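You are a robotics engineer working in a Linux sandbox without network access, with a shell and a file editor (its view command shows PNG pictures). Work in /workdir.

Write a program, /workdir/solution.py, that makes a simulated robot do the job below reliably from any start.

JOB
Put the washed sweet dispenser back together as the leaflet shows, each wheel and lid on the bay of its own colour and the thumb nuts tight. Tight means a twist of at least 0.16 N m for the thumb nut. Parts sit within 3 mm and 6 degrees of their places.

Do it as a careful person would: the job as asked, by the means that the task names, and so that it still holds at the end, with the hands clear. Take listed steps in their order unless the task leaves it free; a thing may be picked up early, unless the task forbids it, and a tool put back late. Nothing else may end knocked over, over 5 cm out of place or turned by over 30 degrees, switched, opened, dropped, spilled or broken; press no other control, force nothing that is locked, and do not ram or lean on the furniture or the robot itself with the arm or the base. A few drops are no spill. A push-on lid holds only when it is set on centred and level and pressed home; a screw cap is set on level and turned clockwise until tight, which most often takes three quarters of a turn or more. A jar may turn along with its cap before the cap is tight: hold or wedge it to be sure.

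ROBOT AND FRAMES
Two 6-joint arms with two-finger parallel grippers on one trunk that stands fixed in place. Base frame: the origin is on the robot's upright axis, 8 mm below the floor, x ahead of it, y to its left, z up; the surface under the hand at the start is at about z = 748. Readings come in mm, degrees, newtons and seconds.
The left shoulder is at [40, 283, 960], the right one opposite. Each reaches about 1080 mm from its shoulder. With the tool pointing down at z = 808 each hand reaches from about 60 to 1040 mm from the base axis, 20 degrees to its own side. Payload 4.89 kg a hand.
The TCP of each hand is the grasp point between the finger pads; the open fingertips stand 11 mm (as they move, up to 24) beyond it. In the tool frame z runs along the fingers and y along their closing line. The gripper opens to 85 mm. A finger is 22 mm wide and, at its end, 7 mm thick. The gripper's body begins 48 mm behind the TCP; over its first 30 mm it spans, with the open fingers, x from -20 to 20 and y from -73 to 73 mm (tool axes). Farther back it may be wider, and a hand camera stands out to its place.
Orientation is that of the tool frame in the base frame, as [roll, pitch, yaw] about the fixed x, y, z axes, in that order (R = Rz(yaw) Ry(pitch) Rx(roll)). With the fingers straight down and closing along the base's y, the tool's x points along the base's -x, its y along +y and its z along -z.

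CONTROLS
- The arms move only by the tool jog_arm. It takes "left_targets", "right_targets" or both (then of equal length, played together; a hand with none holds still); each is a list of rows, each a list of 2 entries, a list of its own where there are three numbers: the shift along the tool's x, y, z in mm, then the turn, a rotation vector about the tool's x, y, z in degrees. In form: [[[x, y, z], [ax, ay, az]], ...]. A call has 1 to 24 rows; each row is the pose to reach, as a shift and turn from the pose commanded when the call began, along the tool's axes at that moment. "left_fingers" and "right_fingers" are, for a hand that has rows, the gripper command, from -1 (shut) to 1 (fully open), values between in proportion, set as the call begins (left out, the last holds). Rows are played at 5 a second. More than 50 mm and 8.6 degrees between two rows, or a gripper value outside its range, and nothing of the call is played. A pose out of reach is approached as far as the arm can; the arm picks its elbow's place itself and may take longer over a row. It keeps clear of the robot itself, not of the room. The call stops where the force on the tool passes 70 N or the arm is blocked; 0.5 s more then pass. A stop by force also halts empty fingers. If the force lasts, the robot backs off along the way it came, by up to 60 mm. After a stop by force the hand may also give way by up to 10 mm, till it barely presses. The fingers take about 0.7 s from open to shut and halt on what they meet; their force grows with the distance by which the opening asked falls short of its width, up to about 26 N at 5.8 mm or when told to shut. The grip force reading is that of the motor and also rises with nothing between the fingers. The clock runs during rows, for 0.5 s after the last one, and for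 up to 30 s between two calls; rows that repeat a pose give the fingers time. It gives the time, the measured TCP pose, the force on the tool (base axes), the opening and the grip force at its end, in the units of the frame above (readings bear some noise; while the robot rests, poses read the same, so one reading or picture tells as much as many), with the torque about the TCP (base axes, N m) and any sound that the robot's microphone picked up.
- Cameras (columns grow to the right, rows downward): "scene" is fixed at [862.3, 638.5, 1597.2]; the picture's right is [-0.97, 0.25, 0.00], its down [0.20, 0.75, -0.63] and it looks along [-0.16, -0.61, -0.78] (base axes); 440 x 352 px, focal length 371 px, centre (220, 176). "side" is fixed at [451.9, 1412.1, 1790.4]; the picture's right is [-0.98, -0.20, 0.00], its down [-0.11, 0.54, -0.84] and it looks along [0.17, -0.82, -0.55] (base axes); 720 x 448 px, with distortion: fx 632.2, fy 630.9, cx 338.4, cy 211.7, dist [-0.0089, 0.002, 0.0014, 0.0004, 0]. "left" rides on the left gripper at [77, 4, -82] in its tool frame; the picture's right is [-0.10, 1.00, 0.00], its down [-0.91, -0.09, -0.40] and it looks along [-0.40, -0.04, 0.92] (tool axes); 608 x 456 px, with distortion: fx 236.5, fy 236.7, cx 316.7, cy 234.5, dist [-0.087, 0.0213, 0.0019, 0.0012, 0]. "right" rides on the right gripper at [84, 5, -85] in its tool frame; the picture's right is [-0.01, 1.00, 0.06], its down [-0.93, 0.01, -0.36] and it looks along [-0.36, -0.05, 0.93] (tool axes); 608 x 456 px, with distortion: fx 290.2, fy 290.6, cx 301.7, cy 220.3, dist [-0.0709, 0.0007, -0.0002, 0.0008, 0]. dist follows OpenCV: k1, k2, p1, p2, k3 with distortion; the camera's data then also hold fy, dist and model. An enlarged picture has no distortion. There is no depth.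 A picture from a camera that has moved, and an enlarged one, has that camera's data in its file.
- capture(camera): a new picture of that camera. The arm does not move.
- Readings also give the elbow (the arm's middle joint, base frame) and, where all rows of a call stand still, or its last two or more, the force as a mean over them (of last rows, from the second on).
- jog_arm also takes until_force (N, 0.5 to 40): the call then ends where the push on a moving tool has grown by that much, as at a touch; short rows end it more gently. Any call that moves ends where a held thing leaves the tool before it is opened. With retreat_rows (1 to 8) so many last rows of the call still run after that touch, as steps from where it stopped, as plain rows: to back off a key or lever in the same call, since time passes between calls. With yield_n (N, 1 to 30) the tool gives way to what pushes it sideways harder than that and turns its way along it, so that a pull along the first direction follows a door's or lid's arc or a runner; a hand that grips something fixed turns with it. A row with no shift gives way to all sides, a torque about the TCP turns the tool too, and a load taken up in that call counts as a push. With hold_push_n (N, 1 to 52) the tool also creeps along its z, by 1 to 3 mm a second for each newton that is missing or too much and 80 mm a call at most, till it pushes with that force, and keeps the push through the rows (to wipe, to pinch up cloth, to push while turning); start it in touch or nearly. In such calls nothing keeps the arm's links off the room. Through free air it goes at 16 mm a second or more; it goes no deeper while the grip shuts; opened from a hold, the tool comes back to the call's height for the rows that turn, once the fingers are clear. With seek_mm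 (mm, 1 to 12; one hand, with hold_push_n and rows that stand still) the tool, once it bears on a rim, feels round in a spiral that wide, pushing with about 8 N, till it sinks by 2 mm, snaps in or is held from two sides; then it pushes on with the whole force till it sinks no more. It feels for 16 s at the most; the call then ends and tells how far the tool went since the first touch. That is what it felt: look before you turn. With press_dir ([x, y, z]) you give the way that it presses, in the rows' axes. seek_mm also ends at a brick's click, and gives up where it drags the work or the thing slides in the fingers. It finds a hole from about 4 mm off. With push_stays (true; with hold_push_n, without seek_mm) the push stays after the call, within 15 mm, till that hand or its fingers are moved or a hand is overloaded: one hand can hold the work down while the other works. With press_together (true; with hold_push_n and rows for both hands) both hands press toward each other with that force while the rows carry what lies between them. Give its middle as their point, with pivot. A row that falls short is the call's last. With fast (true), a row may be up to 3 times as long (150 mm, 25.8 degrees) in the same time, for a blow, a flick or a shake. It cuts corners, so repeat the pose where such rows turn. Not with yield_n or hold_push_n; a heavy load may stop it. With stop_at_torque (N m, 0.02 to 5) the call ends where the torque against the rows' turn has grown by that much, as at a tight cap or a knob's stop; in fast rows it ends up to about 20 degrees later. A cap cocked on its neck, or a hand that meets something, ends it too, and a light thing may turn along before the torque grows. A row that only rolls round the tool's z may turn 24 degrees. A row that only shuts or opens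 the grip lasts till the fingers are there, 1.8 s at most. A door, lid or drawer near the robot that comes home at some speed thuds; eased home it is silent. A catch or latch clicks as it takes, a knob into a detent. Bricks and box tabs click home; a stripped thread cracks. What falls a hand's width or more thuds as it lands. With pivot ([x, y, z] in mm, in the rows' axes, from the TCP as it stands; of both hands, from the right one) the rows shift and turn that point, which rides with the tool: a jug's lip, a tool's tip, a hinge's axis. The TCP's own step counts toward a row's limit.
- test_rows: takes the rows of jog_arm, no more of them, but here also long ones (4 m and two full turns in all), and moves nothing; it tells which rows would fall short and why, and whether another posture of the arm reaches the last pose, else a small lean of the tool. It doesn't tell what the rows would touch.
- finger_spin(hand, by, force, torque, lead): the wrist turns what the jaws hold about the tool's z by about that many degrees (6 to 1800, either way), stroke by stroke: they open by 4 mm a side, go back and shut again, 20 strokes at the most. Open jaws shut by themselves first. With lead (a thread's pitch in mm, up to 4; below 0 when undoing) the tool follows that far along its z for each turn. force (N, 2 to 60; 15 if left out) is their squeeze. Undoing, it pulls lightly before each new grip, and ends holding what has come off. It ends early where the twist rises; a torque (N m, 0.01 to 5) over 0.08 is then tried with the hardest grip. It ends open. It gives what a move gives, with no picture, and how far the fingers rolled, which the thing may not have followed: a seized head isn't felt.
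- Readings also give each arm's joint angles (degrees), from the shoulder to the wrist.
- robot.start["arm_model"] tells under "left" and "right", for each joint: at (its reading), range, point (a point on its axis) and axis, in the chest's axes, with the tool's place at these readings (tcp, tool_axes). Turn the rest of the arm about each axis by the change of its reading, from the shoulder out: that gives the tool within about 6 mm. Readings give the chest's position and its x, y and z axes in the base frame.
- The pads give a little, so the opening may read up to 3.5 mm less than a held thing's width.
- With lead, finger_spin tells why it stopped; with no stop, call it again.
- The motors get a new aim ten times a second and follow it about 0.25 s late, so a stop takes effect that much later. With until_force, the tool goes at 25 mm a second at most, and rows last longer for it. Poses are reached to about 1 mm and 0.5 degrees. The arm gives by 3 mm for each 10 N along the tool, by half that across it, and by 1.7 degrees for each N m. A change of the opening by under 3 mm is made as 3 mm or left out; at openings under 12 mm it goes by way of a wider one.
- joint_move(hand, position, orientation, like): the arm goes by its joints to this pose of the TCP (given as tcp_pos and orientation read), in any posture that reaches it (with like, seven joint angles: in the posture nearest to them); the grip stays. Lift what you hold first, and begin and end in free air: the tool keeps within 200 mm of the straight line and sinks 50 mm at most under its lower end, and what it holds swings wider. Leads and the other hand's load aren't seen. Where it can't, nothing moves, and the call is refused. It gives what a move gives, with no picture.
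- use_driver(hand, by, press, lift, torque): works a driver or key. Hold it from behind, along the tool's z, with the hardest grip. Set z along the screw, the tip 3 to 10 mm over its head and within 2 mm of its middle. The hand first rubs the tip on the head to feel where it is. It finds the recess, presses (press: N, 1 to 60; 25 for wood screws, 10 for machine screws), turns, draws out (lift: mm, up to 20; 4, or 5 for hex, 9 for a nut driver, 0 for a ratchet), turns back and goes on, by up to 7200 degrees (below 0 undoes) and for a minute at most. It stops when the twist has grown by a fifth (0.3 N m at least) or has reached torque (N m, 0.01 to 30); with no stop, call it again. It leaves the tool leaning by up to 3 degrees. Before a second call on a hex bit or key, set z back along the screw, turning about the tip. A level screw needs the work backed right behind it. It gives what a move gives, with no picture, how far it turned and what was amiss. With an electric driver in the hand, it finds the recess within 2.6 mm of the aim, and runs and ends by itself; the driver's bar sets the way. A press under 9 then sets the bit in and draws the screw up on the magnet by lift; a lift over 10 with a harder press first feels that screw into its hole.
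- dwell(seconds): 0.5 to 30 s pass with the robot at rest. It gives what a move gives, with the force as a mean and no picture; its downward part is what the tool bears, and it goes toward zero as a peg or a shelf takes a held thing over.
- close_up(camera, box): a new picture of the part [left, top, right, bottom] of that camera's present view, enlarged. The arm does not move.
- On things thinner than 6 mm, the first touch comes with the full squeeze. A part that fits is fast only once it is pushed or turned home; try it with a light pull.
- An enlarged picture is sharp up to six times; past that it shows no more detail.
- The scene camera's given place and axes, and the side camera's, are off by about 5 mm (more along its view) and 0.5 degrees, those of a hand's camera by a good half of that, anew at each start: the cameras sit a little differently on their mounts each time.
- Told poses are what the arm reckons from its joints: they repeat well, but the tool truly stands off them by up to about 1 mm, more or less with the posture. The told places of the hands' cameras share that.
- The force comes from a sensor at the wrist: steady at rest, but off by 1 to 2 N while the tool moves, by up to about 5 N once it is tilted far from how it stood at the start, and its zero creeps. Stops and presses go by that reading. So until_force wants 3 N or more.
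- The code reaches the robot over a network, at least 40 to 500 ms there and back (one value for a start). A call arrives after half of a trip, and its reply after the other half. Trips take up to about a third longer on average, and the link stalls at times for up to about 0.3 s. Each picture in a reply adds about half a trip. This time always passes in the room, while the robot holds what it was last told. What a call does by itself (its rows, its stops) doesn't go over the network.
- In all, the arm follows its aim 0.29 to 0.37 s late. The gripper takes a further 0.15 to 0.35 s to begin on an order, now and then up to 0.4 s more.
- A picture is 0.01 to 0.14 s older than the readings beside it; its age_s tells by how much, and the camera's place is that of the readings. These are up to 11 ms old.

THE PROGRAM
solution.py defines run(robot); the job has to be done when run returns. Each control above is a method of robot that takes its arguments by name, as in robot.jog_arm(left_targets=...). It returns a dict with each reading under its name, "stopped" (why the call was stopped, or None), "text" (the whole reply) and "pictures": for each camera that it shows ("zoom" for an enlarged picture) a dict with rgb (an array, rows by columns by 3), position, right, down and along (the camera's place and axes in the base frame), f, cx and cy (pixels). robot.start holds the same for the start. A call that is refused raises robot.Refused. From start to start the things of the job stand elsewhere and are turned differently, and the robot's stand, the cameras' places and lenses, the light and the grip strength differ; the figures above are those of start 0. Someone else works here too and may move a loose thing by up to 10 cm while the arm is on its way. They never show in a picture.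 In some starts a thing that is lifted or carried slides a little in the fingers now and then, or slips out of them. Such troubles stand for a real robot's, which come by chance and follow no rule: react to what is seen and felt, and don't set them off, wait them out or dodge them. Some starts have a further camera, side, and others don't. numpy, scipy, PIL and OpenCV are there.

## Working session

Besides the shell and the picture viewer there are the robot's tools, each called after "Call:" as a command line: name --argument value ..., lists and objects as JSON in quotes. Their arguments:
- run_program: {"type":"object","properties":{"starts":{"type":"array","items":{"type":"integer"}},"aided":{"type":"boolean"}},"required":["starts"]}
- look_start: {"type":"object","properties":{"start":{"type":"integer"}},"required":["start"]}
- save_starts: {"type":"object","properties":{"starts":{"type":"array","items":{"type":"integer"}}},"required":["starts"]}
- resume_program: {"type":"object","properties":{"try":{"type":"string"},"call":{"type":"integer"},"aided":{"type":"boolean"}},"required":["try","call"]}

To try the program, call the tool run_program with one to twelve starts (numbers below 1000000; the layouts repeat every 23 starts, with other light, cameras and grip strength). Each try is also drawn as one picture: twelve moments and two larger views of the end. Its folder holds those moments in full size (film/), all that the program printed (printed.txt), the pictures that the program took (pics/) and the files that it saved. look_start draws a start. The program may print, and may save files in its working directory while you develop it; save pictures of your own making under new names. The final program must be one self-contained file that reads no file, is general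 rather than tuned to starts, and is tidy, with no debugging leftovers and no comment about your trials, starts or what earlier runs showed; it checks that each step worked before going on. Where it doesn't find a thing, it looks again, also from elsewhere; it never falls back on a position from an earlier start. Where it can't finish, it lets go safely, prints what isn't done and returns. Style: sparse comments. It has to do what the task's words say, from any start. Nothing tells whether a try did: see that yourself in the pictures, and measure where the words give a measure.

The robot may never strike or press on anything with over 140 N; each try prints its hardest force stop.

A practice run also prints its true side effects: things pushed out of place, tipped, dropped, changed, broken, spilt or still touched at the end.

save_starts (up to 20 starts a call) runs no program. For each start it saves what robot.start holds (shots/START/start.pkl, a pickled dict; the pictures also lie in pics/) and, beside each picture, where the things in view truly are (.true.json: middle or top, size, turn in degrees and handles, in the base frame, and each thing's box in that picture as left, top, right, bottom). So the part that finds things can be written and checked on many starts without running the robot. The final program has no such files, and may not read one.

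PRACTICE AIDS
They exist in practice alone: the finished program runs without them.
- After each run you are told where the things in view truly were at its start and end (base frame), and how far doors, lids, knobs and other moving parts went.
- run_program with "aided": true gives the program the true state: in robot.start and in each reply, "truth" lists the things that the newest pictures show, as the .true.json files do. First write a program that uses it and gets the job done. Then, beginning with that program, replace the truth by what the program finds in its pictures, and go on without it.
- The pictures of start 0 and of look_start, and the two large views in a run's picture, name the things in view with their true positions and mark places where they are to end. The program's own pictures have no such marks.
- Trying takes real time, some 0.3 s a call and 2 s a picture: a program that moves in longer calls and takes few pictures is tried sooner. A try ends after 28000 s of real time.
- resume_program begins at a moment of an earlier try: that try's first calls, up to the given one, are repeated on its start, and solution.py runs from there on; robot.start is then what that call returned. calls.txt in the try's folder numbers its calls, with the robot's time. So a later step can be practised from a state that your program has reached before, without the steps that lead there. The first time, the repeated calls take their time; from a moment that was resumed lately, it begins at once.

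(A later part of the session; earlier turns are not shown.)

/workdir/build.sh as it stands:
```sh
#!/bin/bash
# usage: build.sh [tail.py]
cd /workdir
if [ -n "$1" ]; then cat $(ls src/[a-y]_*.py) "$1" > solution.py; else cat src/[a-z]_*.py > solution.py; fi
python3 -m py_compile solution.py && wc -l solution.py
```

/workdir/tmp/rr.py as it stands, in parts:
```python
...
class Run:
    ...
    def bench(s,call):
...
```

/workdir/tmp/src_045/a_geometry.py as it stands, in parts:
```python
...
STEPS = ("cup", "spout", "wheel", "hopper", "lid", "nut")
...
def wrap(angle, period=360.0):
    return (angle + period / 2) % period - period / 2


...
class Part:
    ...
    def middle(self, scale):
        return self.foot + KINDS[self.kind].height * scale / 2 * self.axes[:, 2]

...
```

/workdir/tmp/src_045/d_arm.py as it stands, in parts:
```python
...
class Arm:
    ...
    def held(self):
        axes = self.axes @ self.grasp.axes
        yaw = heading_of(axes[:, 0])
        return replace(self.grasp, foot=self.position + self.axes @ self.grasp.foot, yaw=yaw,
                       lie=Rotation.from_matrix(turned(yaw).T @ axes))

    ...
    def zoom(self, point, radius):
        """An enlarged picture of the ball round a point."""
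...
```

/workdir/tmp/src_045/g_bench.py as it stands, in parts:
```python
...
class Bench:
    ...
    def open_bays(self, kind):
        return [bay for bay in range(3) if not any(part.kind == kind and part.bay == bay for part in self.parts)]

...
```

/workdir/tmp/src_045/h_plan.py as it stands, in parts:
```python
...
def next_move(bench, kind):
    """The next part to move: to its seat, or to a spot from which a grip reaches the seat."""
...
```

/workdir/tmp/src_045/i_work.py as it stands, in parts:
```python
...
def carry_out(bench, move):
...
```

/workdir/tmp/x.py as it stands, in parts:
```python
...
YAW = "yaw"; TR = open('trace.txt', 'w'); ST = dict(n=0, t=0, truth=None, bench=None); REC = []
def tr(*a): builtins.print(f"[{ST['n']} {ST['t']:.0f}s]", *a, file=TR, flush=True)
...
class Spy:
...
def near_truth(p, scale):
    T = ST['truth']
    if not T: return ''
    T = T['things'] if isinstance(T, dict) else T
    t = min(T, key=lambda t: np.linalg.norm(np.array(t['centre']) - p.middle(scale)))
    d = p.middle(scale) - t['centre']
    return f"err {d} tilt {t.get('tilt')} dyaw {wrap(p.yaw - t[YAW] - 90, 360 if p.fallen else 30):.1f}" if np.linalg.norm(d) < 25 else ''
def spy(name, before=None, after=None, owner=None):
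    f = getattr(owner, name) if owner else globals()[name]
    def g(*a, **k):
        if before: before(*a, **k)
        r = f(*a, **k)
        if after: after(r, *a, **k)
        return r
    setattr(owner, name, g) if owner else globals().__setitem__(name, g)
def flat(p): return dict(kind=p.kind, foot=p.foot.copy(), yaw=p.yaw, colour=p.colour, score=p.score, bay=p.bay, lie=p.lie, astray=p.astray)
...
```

```bash
cd /workdir; for s in 194 193; do echo == $s; awk '/MOVE wheel/{f=1} f' runs/047_start$s/trace.txt | grep -E "MOVE|seen|in hand|EXTRA|down" | cut -c1-170; done
```

```text
== 194
[156 392s] MOVE wheel green [ 726.6 -146.1  740.5] -> (2, [590.0, -50.0, 823.0]) right grip [-0.  -4.7 25.4 90.  30. ] cost 10
[161 408s]   seen wheel 0.81 [-0.3 -1.3  0. ] err [ 0.3  0.5 -0.6] tilt 0 dyaw -0.0
[166 416s]   EXTRA 56.8 err [ 0.7 -0.6 -0.4] tilt 1 dyaw -0.6
[169 424s]   in hand wheel 0.77 [ 0.7 -0.  -0.7] [-0.   0.3 -0. ] err [ 0.7 -0.1  0.3] tilt 0 dyaw 0.2
[172 435s]   down wheel [0.3 1.  1. ]
[173 435s]   EXTRA 56.8 err [0.4 0.4 0.5] tilt 0 dyaw 0.2
[175 439s] MOVE wheel red [938.4 157.5 740.5] -> (0, [753.0, -11.0, 823.0]) left grip [ -2.6   7.1  23.2 290.   54. ] cost 13
[182 462s]   seen wheel 0.90 [-1.1 -1.3  0. ] err [-0.7  0.2 -0.6] tilt 0 dyaw 0.1
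[187 470s]   EXTRA 56.0 err [-0.8 -0.2 -0.5] tilt 0 dyaw 0.1
[189 476s]   in hand wheel 0.84 [ 0.1 -0.  -0.5] [-0.  -0.7 -0. ] err [0.2 0.6 0.2] tilt 0 dyaw -0.4
[193 488s]   down wheel [-0.8 -0.1  0.9]
[194 488s]   EXTRA 56.0 err [-0.3  0.4 -0.5] tilt 0 dyaw -0.4
[196 492s] MOVE wheel yellow [867.1  50.2 740.5] -> (1, [672.0, -30.0, 823.0]) right grip [  0.8  -4.6  25.4 100.   30. ] cost 15
[203 512s]   seen wheel 0.80 [-0.3 -1.5  0. ] err [-0.2 -0.3 -0.6] tilt 0 dyaw -0.4
[208 521s]   EXTRA 56.0 err [ 0.9 -0.2 -0.4] tilt 0 dyaw -0.1
[212 534s]   in hand wheel 0.81 [ 0.7 -0.  -1.1] [ 0.   0.3 -0. ] err [ 0.4 -0.   0.3] tilt 0 dyaw 0.3
[216 546s]   down wheel [0.5 0.4 1. ]
[217 546s]   EXTRA 56.0 err [ 0.1 -0.6  0.5] tilt 0 dyaw 0.3
== 193
[186 467s] MOVE wheel green [807.1 -54.1 741.9] -> (2, [845.0, 45.0, 830.0]) right grip [-7.  -2.6 21.8 20.  60. ] cost 13
[191 483s]   seen wheel 0.87 [-0.2  1.1  0. ] err [-0.1 -0.1 -0.7] tilt 0 dyaw -0.0
[196 491s]   EXTRA 59.1 err [ 0.4 -0.3 -0.3] tilt 1 dyaw -0.1
[199 498s]   in hand wheel 0.79 [ 0.7 -0.  -0.5] [ 0.  -0.3 -0. ] err [-0.7 -0.4  0.6] tilt 1 dyaw -0.4
[203 510s]   down wheel [0.3 0.5 0.5]
[204 510s]   EXTRA 59.1 err [-0.5  0.3  0.5] tilt 0 dyaw -0.4
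[206 516s] MOVE wheel red [945.2 108.6 741.9] -> (None, [656.0, -170.0, 742.0]) left grip [  6.3   1.1  23.8 190.   48. ] cost 22
[213 543s]   seen wheel 0.74 [-0.3 -0.7  0. ] err [ 0.8 -2.1 -0.7] tilt 0 dyaw -0.4
[218 552s]   EXTRA 59.1 err [ 1.1 -2.5 -0.5] tilt 1 dyaw -0.4
[221 560s]   in hand wheel 0.91 [ 1.5  0.  -1.7] [ 0.  -0.7 -0. ] err [ 0.4 -1.2  1.3] tilt 0 dyaw -0.0
[224 569s]   down wheel [0.5 0.5 2.5]
[225 569s]   EXTRA 59.1 err [ 0.9 -1.9  1.7] tilt 0 dyaw 0.3
[227 573s] MOVE wheel red [ 656.4 -170.4  741.9] -> (0, [824.0, 220.0, 829.0]) left grip [  6.6  -2.4  22.9 160.   54. ] cost 12
[231 583s]   seen wheel 0.78 [-0.   0.6  0. ] err [-0.6 -1.8 -0.7] tilt 0 dyaw -0.0
[236 591s]   EXTRA 59.1 err [ 0.2 -1.8 -1.1] tilt 0 dyaw -0.5
[238 596s]   in hand wheel 0.84 [ 1.9  0.  -1.3] [-0.  -0.6 -0. ] err [ 1.3 -0.8  1.6] tilt 0 dyaw -0.4
[244 616s]   in hand wheel 0.82 [-0.5 -0.   0.1] [-0.  -0.8  0. ] err [ 1.1 -0.9  1.3] tilt 0 dyaw -0.3
[249 630s]   down wheel [0.1 0.4 2.5]
[250 630s]   EXTRA 58.8 err [ 1.2 -1.   1.6] tilt 0 dyaw 2.7
[252 634s] MOVE wheel yellow [800.7 496.9 741.9] -> (None, [656.0, -120.0, 742.0]) left grip [-0.  -1.8 24.  90.  12. ] cost 17
[257 657s]   seen wheel 0.76 [-1.1  1.3  0. ] err [-0.4  1.2 -0.7] tilt 0 dyaw -0.1
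[262 665s]   EXTRA 60.3 err [ 0.2  0.1 -0.3] tilt 0 dyaw -0.6
[265 674s]   in hand wheel 0.73 [ 0.5  0.  -0.3] [ 0.  -0.1 -0. ] err [-0.7  0.8  0.4] tilt 0 dyaw -0.1
[269 684s]   down wheel [-0.4  0.2  0.5]
[270 684s]   EXTRA 60.3 err [-0.9  0.7 -0.2] tilt 0 dyaw -0.1
[272 688s] MOVE wheel yellow [ 655.5 -120.4  741.9] -> (1, [835.0, 132.0, 829.0]) left grip [ -6.6   2.4  22.9 340.   54. ] cost 13
[277 700s]   seen wheel 0.79 [ 2.4 -1.1  0. ] err [ 1.9 -0.6 -0.7] tilt 0 dyaw -0.1
[282 709s]   EXTRA 59.1 err [ 1.4 -0.9 -0. ] tilt 1 dyaw -0.2
[284 714s]   in hand wheel 0.83 [ 1.2  0.  -0.8] [ 0.  -0.3 -0. ] err [2.1 0.1 1.6] tilt 0 dyaw -0.3
[289 727s]   down wheel [ 1.  -0.1  2. ]
[290 727s]   EXTRA 59.1 err [ 1.7 -0.   1.2] tilt 0 dyaw 0.3
```

```bash
cd /workdir; cat > tmp/b_wheel.py <<'EOF'
WY = {}
def wheels(tag):
    T = ST['truth'] or []; T = T['things'] if isinstance(T, dict) else T
    for t in T:
        if 'wheel' in str(t.get('name', t)):
            k = tuple(np.round(np.array(t['centre']) / 40).astype(int).tolist())
            if abs(wrap(WY.get(k, 999) - t[YAW])) >= 0.9: tr('  WHEEL', tag, t['centre'], t[YAW]); WY[k] = t[YAW]
def extra(b, arm, *a):
    if arm.grasp and arm.grasp.kind in ('wheel', 'hopper', 'lid', 'nut'):
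        p = arm.held(); arm.zoom(p.middle(b.scale), 170); wheels('before letting go ' + p.kind)
spy('let_go', extra, lambda r, b, arm, g: (arm.zoom(g.foot, 170), wheels('after letting go ' + g.kind)))
def finish(*a): pass
EOF
cat tmp/x_trace.py tmp/b_wheel.py > tmp/x.py; ./build.sh tmp/x.py
```

```text
2290 solution.py
```

Call:
run_program --starts '[194,200]' --aided true

```text
start 194: the program ran to its end; ended at 1419 s after 416 calls; force stops 0; side effects: none; picture: runs/048_start194/film.png
truly, at the start (base frame, mm): catch cup middle [631.0, -141.0, 758.0], turned 38.0 degrees; spout middle [692.0, 178.0, 757.0], turned -157.0 degrees; portion wheel middle [938.0, 156.0, 750.0], turned 34.0 degrees; hopper middle [982.0, -151.0, 783.0], turned -169.0 degrees; hopper lid middle [409.0, 105.0, 752.0], turned 18.0 degrees; catch cup middle [836.0, -148.0, 758.0], turned -92.0 degrees; spout middle [656.0, 142.0, 757.0], turned -163.0 degrees; portion wheel middle [867.0, 49.0, 750.0], turned 120.0 degrees; hopper middle [496.0, -111.0, 783.0], turned 164.0 degrees; hopper lid middle [492.0, 136.0, 752.0], turned 27.0 degrees; catch cup middle [564.0, 118.0, 758.0], turned 158.0 degrees; spout middle [352.0, -79.0, 757.0], turned 14.0 degrees; portion wheel middle [726.0, -148.0, 750.0], turned -143.0 degrees; hopper middle [916.0, -95.0, 783.0], turned 101.0 degrees; hopper lid middle [442.0, -320.0, 752.0], turned 18.0 degrees; thumb nut middle [877.0, 224.0, 749.0], turned -49.0 degrees
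truly, at the end (base frame, mm): catch cup middle [575.0, 19.0, 766.0], turned -95.0 degrees; spout middle [659.0, 21.0, 805.0], turned -167.0 degrees; portion wheel middle [753.0, -10.0, 832.0], turned -46.0 degrees; hopper middle [590.0, -49.0, 883.0], turned -171.0 degrees; hopper lid middle [752.0, -11.0, 929.0], turned 21.0 degrees; catch cup middle [736.0, 58.0, 766.0], turned -69.0 degrees; spout middle [578.0, 2.0, 805.0], turned -167.0 degrees; portion wheel middle [672.0, -30.0, 832.0], turned -47.0 degrees; hopper middle [753.0, -11.0, 883.0], turned 162.0 degrees; hopper lid middle [672.0, -31.0, 929.0], turned 30.0 degrees; catch cup middle [655.0, 39.0, 766.0], turned 152.0 degrees; spout middle [741.0, 40.0, 805.0], turned -167.0 degrees; portion wheel middle [591.0, -49.0, 832.0], turned -47.0 degrees; hopper middle [672.0, -30.0, 883.0], turned 105.0 degrees; hopper lid middle [591.0, -50.0, 929.0], turned 22.0 degrees; thumb nut middle [590.0, -50.0, 949.0], turned -57.0 degrees
rods [[753.0, -11.0], [672.0, -30.0], [591.0, -49.0]] yaw -167 z [766, 805, 832, 883, 929, 948]

start 200: the program ran to its end; ended at 1561 s after 459 calls; force stops 0; side effects: none; picture: runs/048_start200/film.png
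truly, at the start (base frame, mm): catch cup middle [402.0, -354.0, 766.0], turned 156.0 degrees; spout middle [721.0, -101.0, 765.0], turned -161.0 degrees; portion wheel middle [563.0, -118.0, 758.0], turned -150.0 degrees; hopper middle [854.0, -445.0, 792.0], turned -144.0 degrees; hopper lid middle [414.0, -73.0, 760.0], turned -120.0 degrees; catch cup middle [838.0, -338.0, 766.0], turned -84.0 degrees; spout middle [680.0, -135.0, 765.0], turned 172.0 degrees; portion wheel middle [952.0, -133.0, 758.0], turned -131.0 degrees; hopper middle [583.0, -420.0, 792.0], turned -77.0 degrees; hopper lid middle [435.0, -276.0, 760.0], turned 89.0 degrees; catch cup middle [396.0, -138.0, 766.0], turned 13.0 degrees; spout middle [645.0, -78.0, 765.0], turned 164.0 degrees; portion wheel middle [760.0, -431.0, 758.0], turned -112.0 degrees; hopper middle [921.0, -492.0, 792.0], turned 77.0 degrees; hopper lid middle [807.0, -115.0, 760.0], turned 59.0 degrees; thumb nut middle [470.0, -167.0, 757.0], turned -128.0 degrees
truly, at the end (base frame, mm): catch cup middle [578.0, -215.0, 774.0], turned 161.0 degrees; spout middle [576.0, -233.0, 815.0], turned 174.0 degrees; portion wheel middle [742.0, -305.0, 843.0], turned 174.0 degrees; hopper middle [571.0, -288.0, 895.0], turned -144.0 degrees; hopper lid middle [743.0, -305.0, 943.0], turned -115.0 degrees; catch cup middle [664.0, -224.0, 774.0], turned -39.0 degrees; spout middle [748.0, -250.0, 815.0], turned 174.0 degrees; portion wheel middle [657.0, -296.0, 843.0], turned 175.0 degrees; hopper middle [743.0, -305.0, 895.0], turned -72.0 degrees; hopper lid middle [657.0, -297.0, 943.0], turned 94.0 degrees; catch cup middle [750.0, -231.0, 774.0], turned 11.0 degrees; spout middle [663.0, -242.0, 815.0],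 turned 174.0 degrees; portion wheel middle [571.0, -288.0, 843.0], turned -65.0 degrees; hopper middle [657.0, -297.0, 895.0], turned 79.0 degrees; hopper lid middle [571.0, -288.0, 943.0], turned 63.0 degrees; thumb nut middle [571.0, -288.0, 964.0], turned -8.0 degrees
[206] Setback: a part has left the fingers.
rods [[742.0, -305.0], [656.0, -297.0], [570.0, -288.0]] yaw 175 z [774, 815, 843, 895, 943, 963]
```

```bash
cd /workdir; ./build.sh; cmp solution.py tmp/solution_045.py && echo same
```

```text
2198 solution.py
same
```

Call:
run_program --starts '[209,210,192,196,199,204,206,231]'

```text
start 209: the program ran to its end; ended at 1453 s after 415 calls; force stops 0; side effects: none; picture: runs/049_start209/film.png
truly, at the start (base frame, mm): catch cup middle [386.0, -6.0, 760.0], turned 76.0 degrees; spout middle [744.0, 92.0, 758.0], turned -154.0 degrees; portion wheel middle [846.0, 106.0, 751.0], turned -167.0 degrees; hopper middle [828.0, -204.0, 787.0], turned 55.0 degrees; hopper lid middle [815.0, -82.0, 754.0], turned 128.0 degrees; catch cup middle [835.0, 24.0, 760.0], turned 176.0 degrees; spout middle [429.0, -235.0, 758.0], turned -13.0 degrees; portion wheel middle [403.0, -117.0, 751.0], turned -7.0 degrees; hopper middle [715.0, -248.0, 787.0], turned -69.0 degrees; hopper lid middle [928.0, -1.0, 754.0], turned -49.0 degrees; catch cup middle [650.0, 67.0, 760.0], turned 68.0 degrees; spout middle [352.0, -200.0, 758.0], turned 4.0 degrees; portion wheel middle [614.0, -239.0, 751.0], turned -125.0 degrees; hopper middle [972.0, -128.0, 787.0], turned 56.0 degrees; hopper lid middle [551.0, 63.0, 754.0], turned 14.0 degrees; thumb nut middle [763.0, 40.0, 750.0], turned 64.0 degrees
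truly, at the end (base frame, mm): catch cup middle [517.0, -74.0, 768.0], turned 75.0 degrees; spout middle [700.0, -61.0, 811.0], turned -170.0 degrees; portion wheel middle [710.0, -119.0, 841.0], turned -169.0 degrees; hopper middle [710.0, -119.0, 896.0], turned 55.0 degrees; hopper lid middle [710.0, -119.0, 947.0], turned 128.0 degrees; catch cup middle [607.0, -58.0, 768.0], turned 176.0 degrees; spout middle [520.0, -93.0, 811.0], turned -170.0 degrees; portion wheel middle [621.0, -134.0, 841.0], turned -171.0 degrees; hopper middle [621.0, -134.0, 896.0], turned -68.0 degrees; hopper lid middle [620.0, -134.0, 947.0], turned -48.0 degrees; catch cup middle [697.0, -43.0, 768.0], turned 69.0 degrees; spout middle [611.0, -77.0, 811.0], turned -170.0 degrees; portion wheel middle [530.0, -150.0, 841.0], turned -50.0 degrees; hopper middle [531.0, -150.0, 896.0], turned 57.0 degrees; hopper lid middle [531.0, -150.0, 947.0], turned 14.0 degrees; thumb nut middle [620.0, -134.0, 968.0], turned -158.0 degrees
Setback: the hopper is not where it was.
The dispenser is assembled.

start 210: the program ran to its end; ended at 1802 s after 455 calls; force stops 0; side effects: none; picture: runs/049_start210/film.png
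truly, at the start (base frame, mm): catch cup middle [445.0, -558.0, 752.0], turned -44.0 degrees; spout middle [590.0, -733.0, 751.0], turned 134.0 degrees; portion wheel middle [502.0, -656.0, 744.0], turned 132.0 degrees; hopper middle [804.0, -543.0, 778.0], turned 39.0 degrees; hopper lid middle [619.0, -199.0, 746.0], turned 123.0 degrees; catch cup middle [907.0, -395.0, 752.0], turned 102.0 degrees; spout middle [566.0, -341.0, 751.0], turned -121.0 degrees; portion wheel middle [550.0, -590.0, 744.0], turned -29.0 degrees; hopper middle [691.0, -600.0, 778.0], turned -107.0 degrees; hopper lid middle [598.0, -272.0, 746.0], turned -174.0 degrees; catch cup middle [702.0, -707.0, 752.0], turned 120.0 degrees; spout middle [511.0, -334.0, 751.0], turned -114.0 degrees; portion wheel middle [695.0, -115.0, 744.0], turned -135.0 degrees; hopper middle [956.0, -278.0, 778.0], turned -127.0 degrees; hopper lid middle [787.0, -145.0, 746.0], turned 129.0 degrees; thumb nut middle [882.0, -275.0, 743.0], turned 161.0 degrees
truly, at the end (base frame, mm): catch cup middle [591.0, -457.0, 760.0], turned -43.0 degrees; spout middle [605.0, -468.0, 801.0], turned -131.0 degrees; portion wheel middle [761.0, -373.0, 830.0], turned -132.0 degrees; hopper middle [761.0, -373.0, 882.0], turned 38.0 degrees; hopper lid middle [761.0, -374.0, 930.0], turned 124.0 degrees; catch cup middle [705.0, -326.0, 760.0], turned 103.0 degrees; spout middle [662.0, -403.0, 801.0], turned -131.0 degrees; portion wheel middle [705.0, -439.0, 830.0], turned -130.0 degrees; hopper middle [704.0, -439.0, 882.0], turned -108.0 degrees; hopper lid middle [705.0, -439.0, 930.0], turned -175.0 degrees; catch cup middle [649.0, -391.0, 760.0], turned 121.0 degrees; spout middle [720.0, -337.0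, 801.0], turned -131.0 degrees; portion wheel middle [647.0, -504.0, 830.0], turned -131.0 degrees; hopper middle [648.0, -504.0, 882.0], turned -124.0 degrees; hopper lid middle [648.0, -505.0, 930.0], turned 127.0 degrees; thumb nut middle [761.0, -373.0, 951.0], turned 147.0 degrees
Setback: the cup is not where it was.
Setback: the right arm was stopped: stopped in row 9 (right hand): the held thing left the tool; the commanded pose is now the measured one.
The dispenser is assembled.

start 192: the program ran to its end; ended at 1718 s after 611 calls; force stops 0; side effects: none; picture: runs/049_start192/film.png
truly, at the start (base frame, mm): catch cup middle [635.0, -180.0, 753.0], turned 172.0 degrees; spout middle [690.0, -70.0, 752.0], turned 148.0 degrees; portion wheel middle [777.0, 119.0, 746.0], turned 163.0 degrees; hopper middle [977.0, -28.0, 778.0], turned -152.0 degrees; hopper lid middle [880.0, -228.0, 748.0], turned 102.0 degrees; catch cup middle [643.0, 2.0, 753.0], turned 73.0 degrees; spout middle [884.0, -361.0, 752.0], turned -95.0 degrees; portion wheel middle [601.0, -357.0, 746.0], turned -134.0 degrees; hopper middle [901.0, -152.0, 778.0], turned 144.0 degrees; hopper lid middle [579.0, -262.0, 748.0], turned 153.0 degrees; catch cup middle [695.0, -341.0, 753.0], turned -104.0 degrees; spout middle [895.0, 146.0, 752.0], turned 160.0 degrees; portion wheel middle [659.0, 75.0, 746.0], turned -36.0 degrees; hopper middle [954.0, 92.0, 778.0], turned -143.0 degrees; hopper lid middle [982.0, 158.0, 748.0], turned 157.0 degrees; thumb nut middle [678.0, 232.0, 745.0], turned -122.0 degrees
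truly, at the end (base frame, mm): catch cup middle [763.0, -75.0, 761.0], turned 171.0 degrees; spout middle [779.0, -82.0, 800.0], turned -112.0 degrees; portion wheel middle [858.0, -25.0, 827.0], turned 127.0 degrees; hopper middle [858.0, -26.0, 876.0], turned -153.0 degrees; hopper lid middle [859.0, -26.0, 921.0], turned 60.0 degrees; catch cup middle [794.0, 0.0, 761.0], turned 75.0 degrees; spout middle [810.0, -6.0, 800.0], turned -112.0 degrees; portion wheel middle [827.0, -101.0, 827.0], turned -107.0 degrees; hopper middle [798.0, -177.0, 876.0], turned 143.0 degrees; hopper lid middle [828.0, -101.0, 921.0], turned 151.0 degrees; catch cup middle [732.0, -151.0, 761.0], turned -106.0 degrees; spout middle [749.0, -158.0, 800.0], turned -112.0 degrees; portion wheel middle [797.0, -178.0, 827.0], turned 2.0 degrees; hopper middle [828.0, -102.0, 876.0], turned -170.0 degrees; hopper lid middle [797.0, -178.0, 921.0], turned 155.0 degrees; thumb nut middle [858.0, -25.0, 941.0], turned 162.0 degrees
Setback: the cup is not where it was.
Setback: a part has left the fingers.
Setback: a part has left the fingers.
The dispenser is assembled.

start 196: the program ran to its end; ended at 1597 s after 400 calls; force stops 0; side effects: none; picture: runs/049_start196/film.png
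truly, at the start (base frame, mm): catch cup middle [664.0, -18.0, 750.0], turned 82.0 degrees; spout middle [603.0, 254.0, 749.0], turned -146.0 degrees; portion wheel middle [817.0, 74.0, 741.0], turned 139.0 degrees; hopper middle [743.0, 365.0, 776.0], turned 25.0 degrees; hopper lid middle [417.0, -62.0, 744.0], turned 70.0 degrees; catch cup middle [727.0, 436.0, 750.0], turned 112.0 degrees; spout middle [585.0, 308.0, 749.0], turned -143.0 degrees; portion wheel middle [864.0, 284.0, 741.0], turned 63.0 degrees; hopper middle [435.0, 80.0, 776.0], turned 92.0 degrees; hopper lid middle [539.0, -54.0, 744.0], turned 151.0 degrees; catch cup middle [496.0, 219.0, 750.0], turned 98.0 degrees; spout middle [558.0, -158.0, 749.0], turned 133.0 degrees; portion wheel middle [660.0, 305.0, 741.0], turned -166.0 degrees; hopper middle [960.0, 174.0, 776.0], turned 37.0 degrees; hopper lid middle [458.0, -136.0, 744.0], turned 41.0 degrees; thumb nut middle [827.0, 380.0, 740.0], turned -82.0 degrees
truly, at the end (base frame, mm): catch cup middle [536.0, 113.0, 758.0], turned -173.0 degrees; spout middle [619.0, 150.0, 800.0], turned -144.0 degrees; portion wheel middle [725.0, 157.0, 829.0], turned -144.0 degrees; hopper middle [724.0, 156.0, 883.0], turned 21.0 degrees; hopper lid middle [724.0, 156.0, 932.0], turned 66.0 degrees; catch cup middle [609.0, 165.0, 758.0], turned 112.0 degrees; spout middle [691.0, 202.0, 800.0], turned -144.0 degrees; portion wheel middle [653.0, 105.0, 829.0], turned 96.0 degrees; hopper middle [652.0, 104.0, 883.0], turned 88.0 degrees; hopper lid middle [653.0, 104.0, 932.0], turned 147.0 degrees; catch cup middle [680.0, 217.0, 758.0], turned 94.0 degrees; spout middle [548.0, 99.0, 800.0], turned -144.0 degrees; portion wheel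 middle [581.0, 53.0, 829.0], turned -144.0 degrees; hopper middle [581.0, 52.0, 883.0], turned 41.0 degrees; hopper lid middle [580.0, 52.0, 932.0], turned 36.0 degrees; thumb nut middle [653.0, 105.0, 953.0], turned 53.0 degrees
The dispenser is assembled.

start 199: the program ran to its end; ended at 1354 s after 393 calls; force stops 0; side effects: none; picture: runs/049_start199/film.png
truly, at the start (base frame, mm): catch cup middle [583.0, -97.0, 753.0], turned 57.0 degrees; spout middle [681.0, 254.0, 752.0], turned -144.0 degrees; portion wheel middle [450.0, 70.0, 745.0], turned -82.0 degrees; hopper middle [792.0, 257.0, 778.0], turned 83.0 degrees; hopper lid middle [690.0, 345.0, 748.0], turned -82.0 degrees; catch cup middle [610.0, 277.0, 753.0], turned 94.0 degrees; spout middle [858.0, 342.0, 752.0], turned -34.0 degrees; portion wheel middle [787.0, 390.0, 745.0], turned -170.0 degrees; hopper middle [763.0, -2.0, 778.0], turned 78.0 degrees; hopper lid middle [887.0, 69.0, 748.0], turned -106.0 degrees; catch cup middle [394.0, 29.0, 753.0], turned 64.0 degrees; spout middle [531.0, 223.0, 752.0], turned -146.0 degrees; portion wheel middle [1037.0, 127.0, 745.0], turned -70.0 degrees; hopper middle [851.0, 148.0, 778.0], turned -30.0 degrees; hopper lid middle [425.0, -63.0, 748.0], turned 81.0 degrees; thumb nut middle [653.0, -82.0, 744.0], turned -92.0 degrees
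truly, at the end (base frame, mm): catch cup middle [727.0, 171.0, 761.0], turned 60.0 degrees; spout middle [580.0, 91.0, 800.0], turned -158.0 degrees; portion wheel middle [754.0, 105.0, 827.0], turned -37.0 degrees; hopper middle [600.0, 43.0, 877.0], turned 86.0 degrees; hopper lid middle [753.0, 106.0, 923.0], turned -81.0 degrees; catch cup middle [574.0, 107.0, 761.0], turned 96.0 degrees; spout middle [657.0, 123.0, 800.0], turned -158.0 degrees; portion wheel middle [677.0, 74.0, 827.0], turned -158.0 degrees; hopper middle [753.0, 105.0, 877.0], turned 81.0 degrees; hopper lid middle [677.0, 74.0, 923.0], turned -104.0 degrees; catch cup middle [650.0, 140.0, 761.0], turned 96.0 degrees; spout middle [734.0, 154.0, 800.0], turned -158.0 degrees; portion wheel middle [599.0, 42.0, 827.0], turned 76.0 degrees; hopper middle [677.0, 74.0, 877.0], turned -27.0 degrees; hopper lid middle [601.0, 42.0, 923.0], turned 83.0 degrees; thumb nut middle [600.0, 42.0, 943.0], turned -60.0 degrees
The dispenser is assembled.

start 204: the program ran to its end; ended at 2188 s after 594 calls; force stops 0; side effects: none; picture: runs/049_start204/film.png
truly, at the start (base frame, mm): catch cup middle [614.0, 178.0, 765.0], turned -27.0 degrees; spout middle [528.0, -196.0, 764.0], turned 4.0 degrees; portion wheel middle [861.0, 290.0, 757.0], turned 149.0 degrees; hopper middle [893.0, 17.0, 788.0], turned 37.0 degrees; hopper lid middle [776.0, -89.0, 759.0], turned 137.0 degrees; catch cup middle [829.0, 92.0, 765.0], turned -151.0 degrees; spout middle [408.0, -33.0, 764.0], turned -173.0 degrees; portion wheel middle [783.0, 223.0, 757.0], turned -17.0 degrees; hopper middle [644.0, -139.0, 788.0], turned -12.0 degrees; hopper lid middle [475.0, 68.0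, 759.0], turned 117.0 degrees; catch cup middle [453.0, -146.0, 765.0], turned 57.0 degrees; spout middle [500.0, 136.0, 764.0], turned -125.0 degrees; portion wheel middle [509.0, -89.0, 757.0], turned 68.0 degrees; hopper middle [1008.0, 97.0, 788.0], turned 131.0 degrees; hopper lid middle [932.0, 168.0, 759.0], turned 29.0 degrees; thumb nut middle [330.0, 11.0, 756.0], turned 25.0 degrees
truly, at the end (base frame, mm): catch cup middle [631.0, 65.0, 772.0], turned -24.0 degrees; spout middle [641.0, 51.0, 809.0], turned -146.0 degrees; portion wheel middle [734.0, 53.0, 835.0], turned -27.0 degrees; hopper middle [604.0, -36.0, 883.0], turned 41.0 degrees; hopper lid middle [734.0, 53.0, 927.0], turned 122.0 degrees; catch cup middle [565.0, 20.0, 772.0], turned -109.0 degrees; spout middle [706.0, 95.0, 809.0], turned -146.0 degrees; portion wheel middle [669.0, 9.0, 835.0], turned -26.0 degrees; hopper middle [669.0, 9.0, 883.0], turned -7.0 degrees; hopper lid middle [668.0, 9.0, 927.0], turned 122.0 degrees; catch cup middle [697.0, 110.0, 772.0], turned -12.0 degrees; spout middle [575.0, 7.0, 809.0], turned -146.0 degrees; portion wheel middle [604.0, -35.0, 835.0], turned 94.0 degrees; hopper middle [734.0, 53.0, 883.0], turned 105.0 degrees; hopper lid middle [603.0, -36.0, 927.0], turned 33.0 degrees; thumb nut middle [603.0, -35.0, 945.0], turned -56.0 degrees
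Setback: the left arm was stopped: stopped in row 13 (left hand): the held thing left the tool; the commanded pose is now the measured one.
Setback: a part has left the fingers.
Setback: a part has left the fingers.
The dispenser is assembled.

start 206: the program ran to its end; ended at 1519 s after 369 calls; force stops 0; side effects: none; picture: runs/049_start206/film.png
truly, at the start (base frame, mm): catch cup middle [547.0, 249.0, 749.0], turned -129.0 degrees; spout middle [593.0, 278.0, 748.0], turned -131.0 degrees; portion wheel middle [725.0, 433.0, 740.0], turned -102.0 degrees; hopper middle [895.0, 170.0, 776.0], turned -69.0 degrees; hopper lid middle [476.0, -26.0, 743.0], turned -30.0 degrees; catch cup middle [542.0, -144.0, 749.0], turned -107.0 degrees; spout middle [476.0, 175.0, 748.0], turned -119.0 degrees; portion wheel middle [769.0, 306.0, 740.0], turned 31.0 degrees; hopper middle [647.0, -39.0, 776.0], turned -121.0 degrees; hopper lid middle [758.0, 57.0, 743.0], turned 43.0 degrees; catch cup middle [438.0, 51.0, 749.0], turned 163.0 degrees; spout middle [864.0, 304.0, 748.0], turned 33.0 degrees; portion wheel middle [398.0, 144.0, 740.0], turned 175.0 degrees; hopper middle [975.0, 230.0, 776.0], turned 164.0 degrees; hopper lid middle [638.0, 357.0, 743.0], turned 36.0 degrees; thumb nut middle [814.0, 362.0, 739.0], turned -13.0 degrees
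truly, at the end (base frame, mm): catch cup middle [611.0, 179.0, 757.0], turned -178.0 degrees; spout middle [554.0, 106.0, 801.0], turned -139.0 degrees; portion wheel middle [730.0, 181.0, 831.0], turned -139.0 degrees; hopper middle [731.0, 181.0, 886.0], turned -69.0 degrees; hopper lid middle [730.0, 181.0, 937.0], turned -29.0 degrees; catch cup middle [540.0, 120.0, 757.0], turned -106.0 degrees; spout middle [623.0, 165.0, 801.0], turned -139.0 degrees; portion wheel middle [662.0, 121.0, 831.0], turned 100.0 degrees; hopper middle [592.0, 61.0, 886.0], turned -120.0 degrees; hopper lid middle [661.0, 121.0, 937.0], turned 44.0 degrees; catch cup middle [680.0, 239.0, 757.0], turned 160.0 degrees; spout middle [693.0, 225.0, 801.0], turned -139.0 degrees; portion wheel middle [591.0, 62.0, 831.0], turned -139.0 degrees; hopper middle [661.0, 121.0, 886.0], turned 164.0 degrees; hopper lid middle [591.0, 62.0, 937.0], turned 37.0 degrees; thumb nut middle [592.0, 61.0, 958.0], turned -53.0 degrees
The dispenser is assembled.

start 231: the program ran to its end; ended at 1522 s after 476 calls; force stops 0; side effects: none; picture: runs/049_start231/film.png
truly, at the start (base frame, mm): catch cup middle [653.0, -382.0, 761.0], turned -59.0 degrees; spout middle [999.0, -354.0, 760.0], turned 164.0 degrees; portion wheel middle [748.0, -364.0, 753.0], turned 112.0 degrees; hopper middle [899.0, -356.0, 787.0], turned 3.0 degrees; hopper lid middle [897.0, -257.0, 755.0], turned -163.0 degrees; catch cup middle [612.0, -117.0, 761.0], turned 4.0 degrees; spout middle [695.0, -72.0, 760.0], turned 169.0 degrees; portion wheel middle [962.0, -206.0, 753.0], turned 79.0 degrees; hopper middle [455.0, -352.0, 787.0], turned -28.0 degrees; hopper lid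 middle [415.0, -199.0, 755.0], turned 126.0 degrees; catch cup middle [750.0, -117.0, 761.0], turned -30.0 degrees; spout middle [560.0, -70.0, 760.0], turned 168.0 degrees; portion wheel middle [876.0, -142.0, 753.0], turned 71.0 degrees; hopper middle [1003.0, -99.0, 787.0], turned 61.0 degrees; hopper lid middle [504.0, -198.0, 755.0], turned 95.0 degrees; thumb nut middle [610.0, -36.0, 752.0], turned 4.0 degrees
truly, at the end (base frame, mm): catch cup middle [774.0, -187.0, 769.0], turned -69.0 degrees; spout middle [602.0, -206.0, 810.0], turned -180.0 degrees; portion wheel middle [775.0, -262.0, 838.0], turned 176.0 degrees; hopper middle [689.0, -261.0, 891.0], turned 2.0 degrees; hopper lid middle [775.0, -261.0, 939.0], turned -164.0 degrees; catch cup middle [603.0, -187.0, 769.0], turned 5.0 degrees; spout middle [776.0, -206.0, 810.0], turned -180.0 degrees; portion wheel middle [689.0, -261.0, 838.0], turned 53.0 degrees; hopper middle [774.0, -261.0, 891.0], turned -23.0 degrees; hopper lid middle [688.0, -261.0, 939.0], turned 126.0 degrees; catch cup middle [688.0, -187.0, 769.0], turned -29.0 degrees; spout middle [689.0, -206.0, 810.0], turned -180.0 degrees; portion wheel middle [602.0, -262.0, 838.0], turned 64.0 degrees; hopper middle [602.0, -262.0, 891.0], turned 63.0 degrees; hopper lid middle [601.0, -261.0, 939.0], turned 70.0 degrees; thumb nut middle [602.0, -261.0, 959.0], turned -43.0 degrees
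Setback: a part has left the fingers.
The dispenser is assembled.
```

```bash
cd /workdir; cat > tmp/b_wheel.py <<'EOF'
def assemble(bench):
    for kind in STEPS[:4]:
        for _ in range(12):
            if bench.open_bays(kind):
                carry_out(bench, next_move(bench, kind))
WY = {}
def wheels(tag):
    T = ST['truth'] or []; T = T['things'] if isinstance(T, dict) else T
    for t in T:
        if 'wheel' in str(t.get('name', t)):
            k = tuple(np.round(np.array(t['centre']) / 40).astype(int).tolist())
            if abs(wrap(WY.get(k, 999) - t[YAW])) >= 0.9: tr('  WHEEL', tag, t['centre'], t[YAW]); WY[k] = t[YAW]
def extra(b, arm, *a):
    if arm.grasp and arm.grasp.kind == 'wheel':
        p = arm.held(); v = arm.zoom(p.middle(b.scale), 70); tr('  EXTRA', arm.width, near_truth(p, b.scale))
        REC.append(('extra', ST['n'], flat(p), b.scale, arm.axes, ST['truth']))
spy('pick', after=lambda r, b, m: extra(b, m.arm))
spy('let_go', extra, lambda r, b, arm, g: g.kind in ('wheel', 'hopper') and (arm.zoom(g.foot, 170), wheels('after letting go ' + g.kind)))
spy('find_in_hand', after=lambda *a: REC.append(('truth', ST['n'], ST['truth'])))
def finish(*a): pass
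EOF
cat tmp/x_trace.py tmp/b_wheel.py > tmp/x.py; ./build.sh tmp/x.py
```

```text
2298 solution.py
```

Call:
run_program --starts '[231,192,199]' --aided true

```text
start 231: the program ran to its end; ended at 771 s after 335 calls; force stops 0; side effects: none; picture: runs/050_start231/film.png
truly, at the start (base frame, mm): catch cup middle [653.0, -382.0, 761.0], turned -59.0 degrees; spout middle [999.0, -354.0, 760.0], turned 164.0 degrees; portion wheel middle [748.0, -364.0, 753.0], turned 112.0 degrees; hopper middle [899.0, -356.0, 787.0], turned 3.0 degrees; hopper lid middle [897.0, -257.0, 755.0], turned -163.0 degrees; catch cup middle [612.0, -117.0, 761.0], turned 4.0 degrees; spout middle [695.0, -72.0, 760.0], turned 169.0 degrees; portion wheel middle [962.0, -206.0, 753.0], turned 79.0 degrees; hopper middle [455.0, -352.0, 787.0], turned -28.0 degrees; hopper lid middle [415.0, -199.0, 755.0], turned 126.0 degrees; catch cup middle [750.0, -117.0, 761.0], turned -30.0 degrees; spout middle [560.0, -70.0, 760.0], turned 168.0 degrees; portion wheel middle [876.0, -142.0, 753.0], turned 71.0 degrees; hopper middle [1003.0, -99.0, 787.0], turned 61.0 degrees; hopper lid middle [504.0, -198.0, 755.0], turned 95.0 degrees; thumb nut middle [610.0, -36.0, 752.0], turned 4.0 degrees
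truly, at the end (base frame, mm): catch cup middle [775.0, -186.0, 769.0], turned -69.0 degrees; spout middle [689.0, -206.0, 810.0], turned -180.0 degrees; portion wheel middle [775.0, -262.0, 838.0], turned 180.0 degrees; hopper middle [688.0, -262.0, 891.0], turned 3.0 degrees; hopper lid middle [897.0, -257.0, 755.0], turned -163.0 degrees; catch cup middle [603.0, -188.0, 769.0], turned 4.0 degrees; spout middle [775.0, -206.0, 810.0], turned -180.0 degrees; portion wheel middle [688.0, -262.0, 838.0], turned 60.0 degrees; hopper middle [776.0, -261.0, 891.0], turned -27.0 degrees; hopper lid middle [415.0, -199.0, 755.0], turned 126.0 degrees; catch cup middle [689.0, -187.0, 769.0], turned -29.0 degrees; spout middle [602.0, -206.0, 810.0], turned -180.0 degrees; portion wheel middle [602.0, -262.0, 838.0], turned 61.0 degrees; hopper middle [602.0, -261.0, 891.0], turned 61.0 degrees; hopper lid middle [504.0, -198.0, 755.0], turned 95.0 degrees; thumb nut middle [610.0, -36.0, 752.0], turned 4.0 degrees
rods [[775.0, -261.0], [689.0, -261.0], [602.0, -261.0]] yaw -180 z [769, 810, 838, 890, 938, 958]

start 192: the program ran to its end; ended at 729 s after 310 calls; force stops 0; side effects: none; picture: runs/050_start192/film.png
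truly, at the start (base frame, mm): catch cup middle [635.0, -180.0, 753.0], turned 172.0 degrees; spout middle [690.0, -70.0, 752.0], turned 148.0 degrees; portion wheel middle [777.0, 119.0, 746.0], turned 163.0 degrees; hopper middle [977.0, -28.0, 778.0], turned -152.0 degrees; hopper lid middle [880.0, -228.0, 748.0], turned 102.0 degrees; catch cup middle [643.0, 2.0, 753.0], turned 73.0 degrees; spout middle [884.0, -361.0, 752.0], turned -95.0 degrees; portion wheel middle [601.0, -357.0, 746.0], turned -134.0 degrees; hopper middle [901.0, -152.0, 778.0], turned 144.0 degrees; hopper lid middle [579.0, -262.0, 748.0], turned 153.0 degrees; catch cup middle [695.0, -341.0, 753.0], turned -104.0 degrees; spout middle [895.0, 146.0, 752.0], turned 160.0 degrees; portion wheel middle [659.0, 75.0, 746.0], turned -36.0 degrees; hopper middle [954.0, 92.0, 778.0], turned -143.0 degrees; hopper lid middle [982.0, 158.0, 748.0], turned 157.0 degrees; thumb nut middle [678.0, 232.0, 745.0], turned -122.0 degrees
truly, at the end (base frame, mm): catch cup middle [733.0, -151.0, 761.0], turned 171.0 degrees; spout middle [779.0, -82.0, 800.0], turned -112.0 degrees; portion wheel middle [858.0, -25.0, 827.0], turned 127.0 degrees; hopper middle [859.0, -26.0, 876.0], turned -154.0 degrees; hopper lid middle [880.0, -228.0, 748.0], turned 102.0 degrees; catch cup middle [794.0, 1.0, 761.0], turned 70.0 degrees; spout middle [810.0, -5.0, 800.0], turned -112.0 degrees; portion wheel middle [827.0, -101.0, 827.0], turned -112.0 degrees; hopper middle [797.0, -176.0, 876.0], turned 144.0 degrees; hopper lid middle [579.0, -262.0, 748.0], turned 153.0 degrees; catch cup middle [763.0, -76.0, 761.0], turned -105.0 degrees; spout middle [748.0, -158.0, 800.0], turned -112.0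 degrees; portion wheel middle [797.0, -177.0, 827.0], turned 8.0 degrees; hopper middle [827.0, -100.0, 876.0], turned -145.0 degrees; hopper lid middle [982.0, 158.0, 748.0], turned 157.0 degrees; thumb nut middle [678.0, 232.0, 745.0], turned -122.0 degrees
[95] Setback: the cup is not where it was.
rods [[858.0, -25.0], [828.0, -101.0], [797.0, -177.0]] yaw -112 z [762, 800, 827, 876, 922, 941]

start 199: the program ran to its end; ended at 635 s after 281 calls; force stops 0; side effects: none; picture: runs/050_start199/film.png
truly, at the start (base frame, mm): catch cup middle [583.0, -97.0, 753.0], turned 57.0 degrees; spout middle [681.0, 254.0, 752.0], turned -144.0 degrees; portion wheel middle [450.0, 70.0, 745.0], turned -82.0 degrees; hopper middle [792.0, 257.0, 778.0], turned 83.0 degrees; hopper lid middle [690.0, 345.0, 748.0], turned -82.0 degrees; catch cup middle [610.0, 277.0, 753.0], turned 94.0 degrees; spout middle [858.0, 342.0, 752.0], turned -34.0 degrees; portion wheel middle [787.0, 390.0, 745.0], turned -170.0 degrees; hopper middle [763.0, -2.0, 778.0], turned 78.0 degrees; hopper lid middle [887.0, 69.0, 748.0], turned -106.0 degrees; catch cup middle [394.0, 29.0, 753.0], turned 64.0 degrees; spout middle [531.0, 223.0, 752.0], turned -146.0 degrees; portion wheel middle [1037.0, 127.0, 745.0], turned -70.0 degrees; hopper middle [851.0, 148.0, 778.0], turned -30.0 degrees; hopper lid middle [425.0, -63.0, 748.0], turned 81.0 degrees; thumb nut middle [653.0, -82.0, 744.0], turned -92.0 degrees
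truly, at the end (base frame, mm): catch cup middle [650.0, 140.0, 761.0], turned 60.0 degrees; spout middle [656.0, 122.0, 800.0], turned -158.0 degrees; portion wheel middle [753.0, 106.0, 827.0], turned -37.0 degrees; hopper middle [677.0, 73.0, 877.0], turned 57.0 degrees; hopper lid middle [690.0, 345.0, 748.0], turned -82.0 degrees; catch cup middle [573.0, 108.0, 761.0], turned 96.0 degrees; spout middle [734.0, 154.0, 800.0], turned -158.0 degrees; portion wheel middle [677.0, 74.0, 827.0], turned -148.0 degrees; hopper middle [600.0, 41.0, 877.0], turned 83.0 degrees; hopper lid middle [887.0, 69.0, 748.0], turned -106.0 degrees; catch cup middle [727.0, 170.0, 761.0], turned 96.0 degrees; spout middle [580.0, 91.0, 800.0], turned -158.0 degrees; portion wheel middle [599.0, 42.0, 827.0], turned 70.0 degrees; hopper middle [753.0, 105.0, 877.0], turned -26.0 degrees; hopper lid middle [425.0, -63.0, 748.0], turned 81.0 degrees; thumb nut middle [653.0, -82.0, 744.0], turned -92.0 degrees
rods [[754.0, 105.0], [677.0, 74.0], [600.0, 42.0]] yaw -158 z [761, 800, 827, 877, 923, 942]
```

```bash
cd /workdir; awk '/MOVE wheel/{f=1} f' runs/050_start199/trace.txt | grep -E -B3 "down " | grep -E "jog" | cut -c1-130 | tail -18; awk '/MOVE wheel/{f=1} f' runs/050_start199/trace.txt | grep -E "MOVE|in hand|EXTRA|down|WHEEL" | cut -c1-170
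```

```text
[183 425s]    jog_arm l [674.8  78.2 843.6] F [ 0.7  1.7 -0.1] w 56.4 stopped in row 16 (left hand): the force on the tool changed
[203 467s]    jog_arm l [754.7 110.7 843.6] F [1.3 2.  1.9] w 55.7 stopped in row 16 (left hand): the force on the tool changed by
[224 513s]    jog_arm l [603.2  37.6 843.9] F [-0.2 -3.7  2.5] w 55.7 stopped in row 16 (left hand): the force on the tool changed
[225 515s]    jog_arm l [603.2  37.5 843.9] F [-0.2 -3.6  2.2] w 55.7 stopped in row 2 (left hand): the force on the tool changed 
[235 537s]    jog_arm l [792.2 257.9 816. ] F [ 0.8 -0.3  0.3] w 55.7 
[243 555s]    jog_arm l [677.5  74.2 915.6] F [ 0.4 -0.4  1.1] w 55.7 stopped in row 14 (left hand): the force on the tool changed
[252 574s]    jog_arm l [763.2  -1.  816.7] F [0.1 0.3 0.6] w 55.7 
[260 592s]    jog_arm l [599.3  42.8 916.1] F [ 1.4 -0.2  1.1] w 55.7 stopped in row 14 (left hand): the force on the tool changed
[270 613s]    jog_arm l [850.1 147.3 817. ] F [ 0.3 -0.2 -0.1] w 54.3 
[278 631s]    jog_arm l [753.1 105.2 916.2] F [0.6 0.3 1. ] w 54.3 stopped in row 14 (left hand): the force on the tool changed by
[167 384s] MOVE wheel yellow [785.9 390.4 736. ] -> (1, [677.0, 74.0, 818.0]) left grip [  4.1   2.3  25.5 210.   30. ] cost 8
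[177 409s]   EXTRA 56.4 err [-0.5  1.  -0. ] tilt 1 dyaw -0.2
[179 414s]   in hand wheel 0.86 [ 1.6 -0.  -0.8] [-0.   0.9  0. ] err [0.6 0.1 1.6] tilt 1 dyaw 0.6
[183 425s]   down wheel [0.3 0.3 1.5]
[184 425s]   EXTRA 56.4 err [0.1 0.6 1.1] tilt 0 dyaw 0.5
[187 430s]   WHEEL after letting go wheel [450.0, 70.0, 745.0] -82.0
[187 430s]   WHEEL after letting go wheel [676.0, 74.0, 827.0] -158.0
[187 430s]   WHEEL after letting go wheel [1037.0, 127.0, 745.0] -70.0
[187 430s] MOVE wheel red [449.1  70.5 736. ] -> (0, [754.0, 105.0, 818.0]) left grip [  4.6  -0.8  25.5 170.   30. ] cost 9
[197 451s]   EXTRA 55.7 err [ 1.1  0.2 -1.1] tilt 0 dyaw 0.2
[199 455s]   in hand wheel 0.85 [ 1.1 -0.  -0.8] [-0.   0.3  0. ] err [0.  0.1 0.8] tilt 0 dyaw -0.6
[203 467s]   down wheel [-0.9 -0.2  1.2]
[204 467s]   EXTRA 55.7 err [0.2 0.3 0.7] tilt 0 dyaw -0.7
[207 471s]   WHEEL after letting go wheel [753.0, 106.0, 827.0] -37.0
[207 471s] MOVE wheel green [1037.3  127.2  736. ] -> (2, [600.0, 42.0, 818.0]) left grip [ -0.8   4.6  25.5 280.   30. ] cost 15
[216 489s]   EXTRA 55.7 err [-0.4  0.5 -0.9] tilt 1 dyaw 0.4
[220 502s]   in hand wheel 0.77 [ 1.2 -0.  -1.1] [-0.   0.4 -0. ] err [-0.3 -0.1  0.5] tilt 1 dyaw 0.5
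[225 515s]   down wheel [0.1 0.1 1.6]
[226 515s]   EXTRA 55.7 err [ 0.1 -0.   1.1] tilt 0 dyaw 1.2
[229 519s]   WHEEL after letting go wheel [600.0, 43.0, 827.0] 81.0
[229 519s] MOVE hopper None [791.5 257.5 736. ] -> (1, [677.0, 74.0, 835.0]) left grip [  0.    0.   80.5 200.    0. ] cost 1
[239 544s]   in hand hopper 0.38 [ 0.1 -0.  -1.1] [ 0.   0.2 -0. ] err [-0.   0.4  1.3] tilt 0 dyaw 6.9
[243 555s]   down hopper [-0.2  0.2  1.3]
[246 559s]   WHEEL after letting go hopper [677.0, 74.0, 827.0] -148.0
[246 559s] MOVE hopper None [762.6  -0.9 736. ] -> (2, [600.0, 42.0, 835.0]) left grip [  0.    0.   80.5 260.    0. ] cost 1
[256 581s]   in hand hopper 0.43 [ 0.1 -0.  -0.9] [ 0. -0.  0.] err [0.1 0.5 1.2] tilt 0 dyaw 11.5
[260 592s]   down hopper [-0.9 -0.2  0.9]
[263 596s]   WHEEL after letting go hopper [599.0, 42.0, 827.0] 70.0
[263 596s] MOVE hopper None [850.2 148.7 736. ] -> (0, [754.0, 105.0, 835.0]) left grip [  0.    0.   80.5 140.    0. ] cost 1
[274 620s]   in hand hopper 0.39 [-0.3  0.  -0.1] [-0.   0.5 -0. ] err [-0.3  0.1 -0.3] tilt 0 dyaw -1.4
[278 631s]   down hopper [ 0.7 -0.8 -0.1]
```

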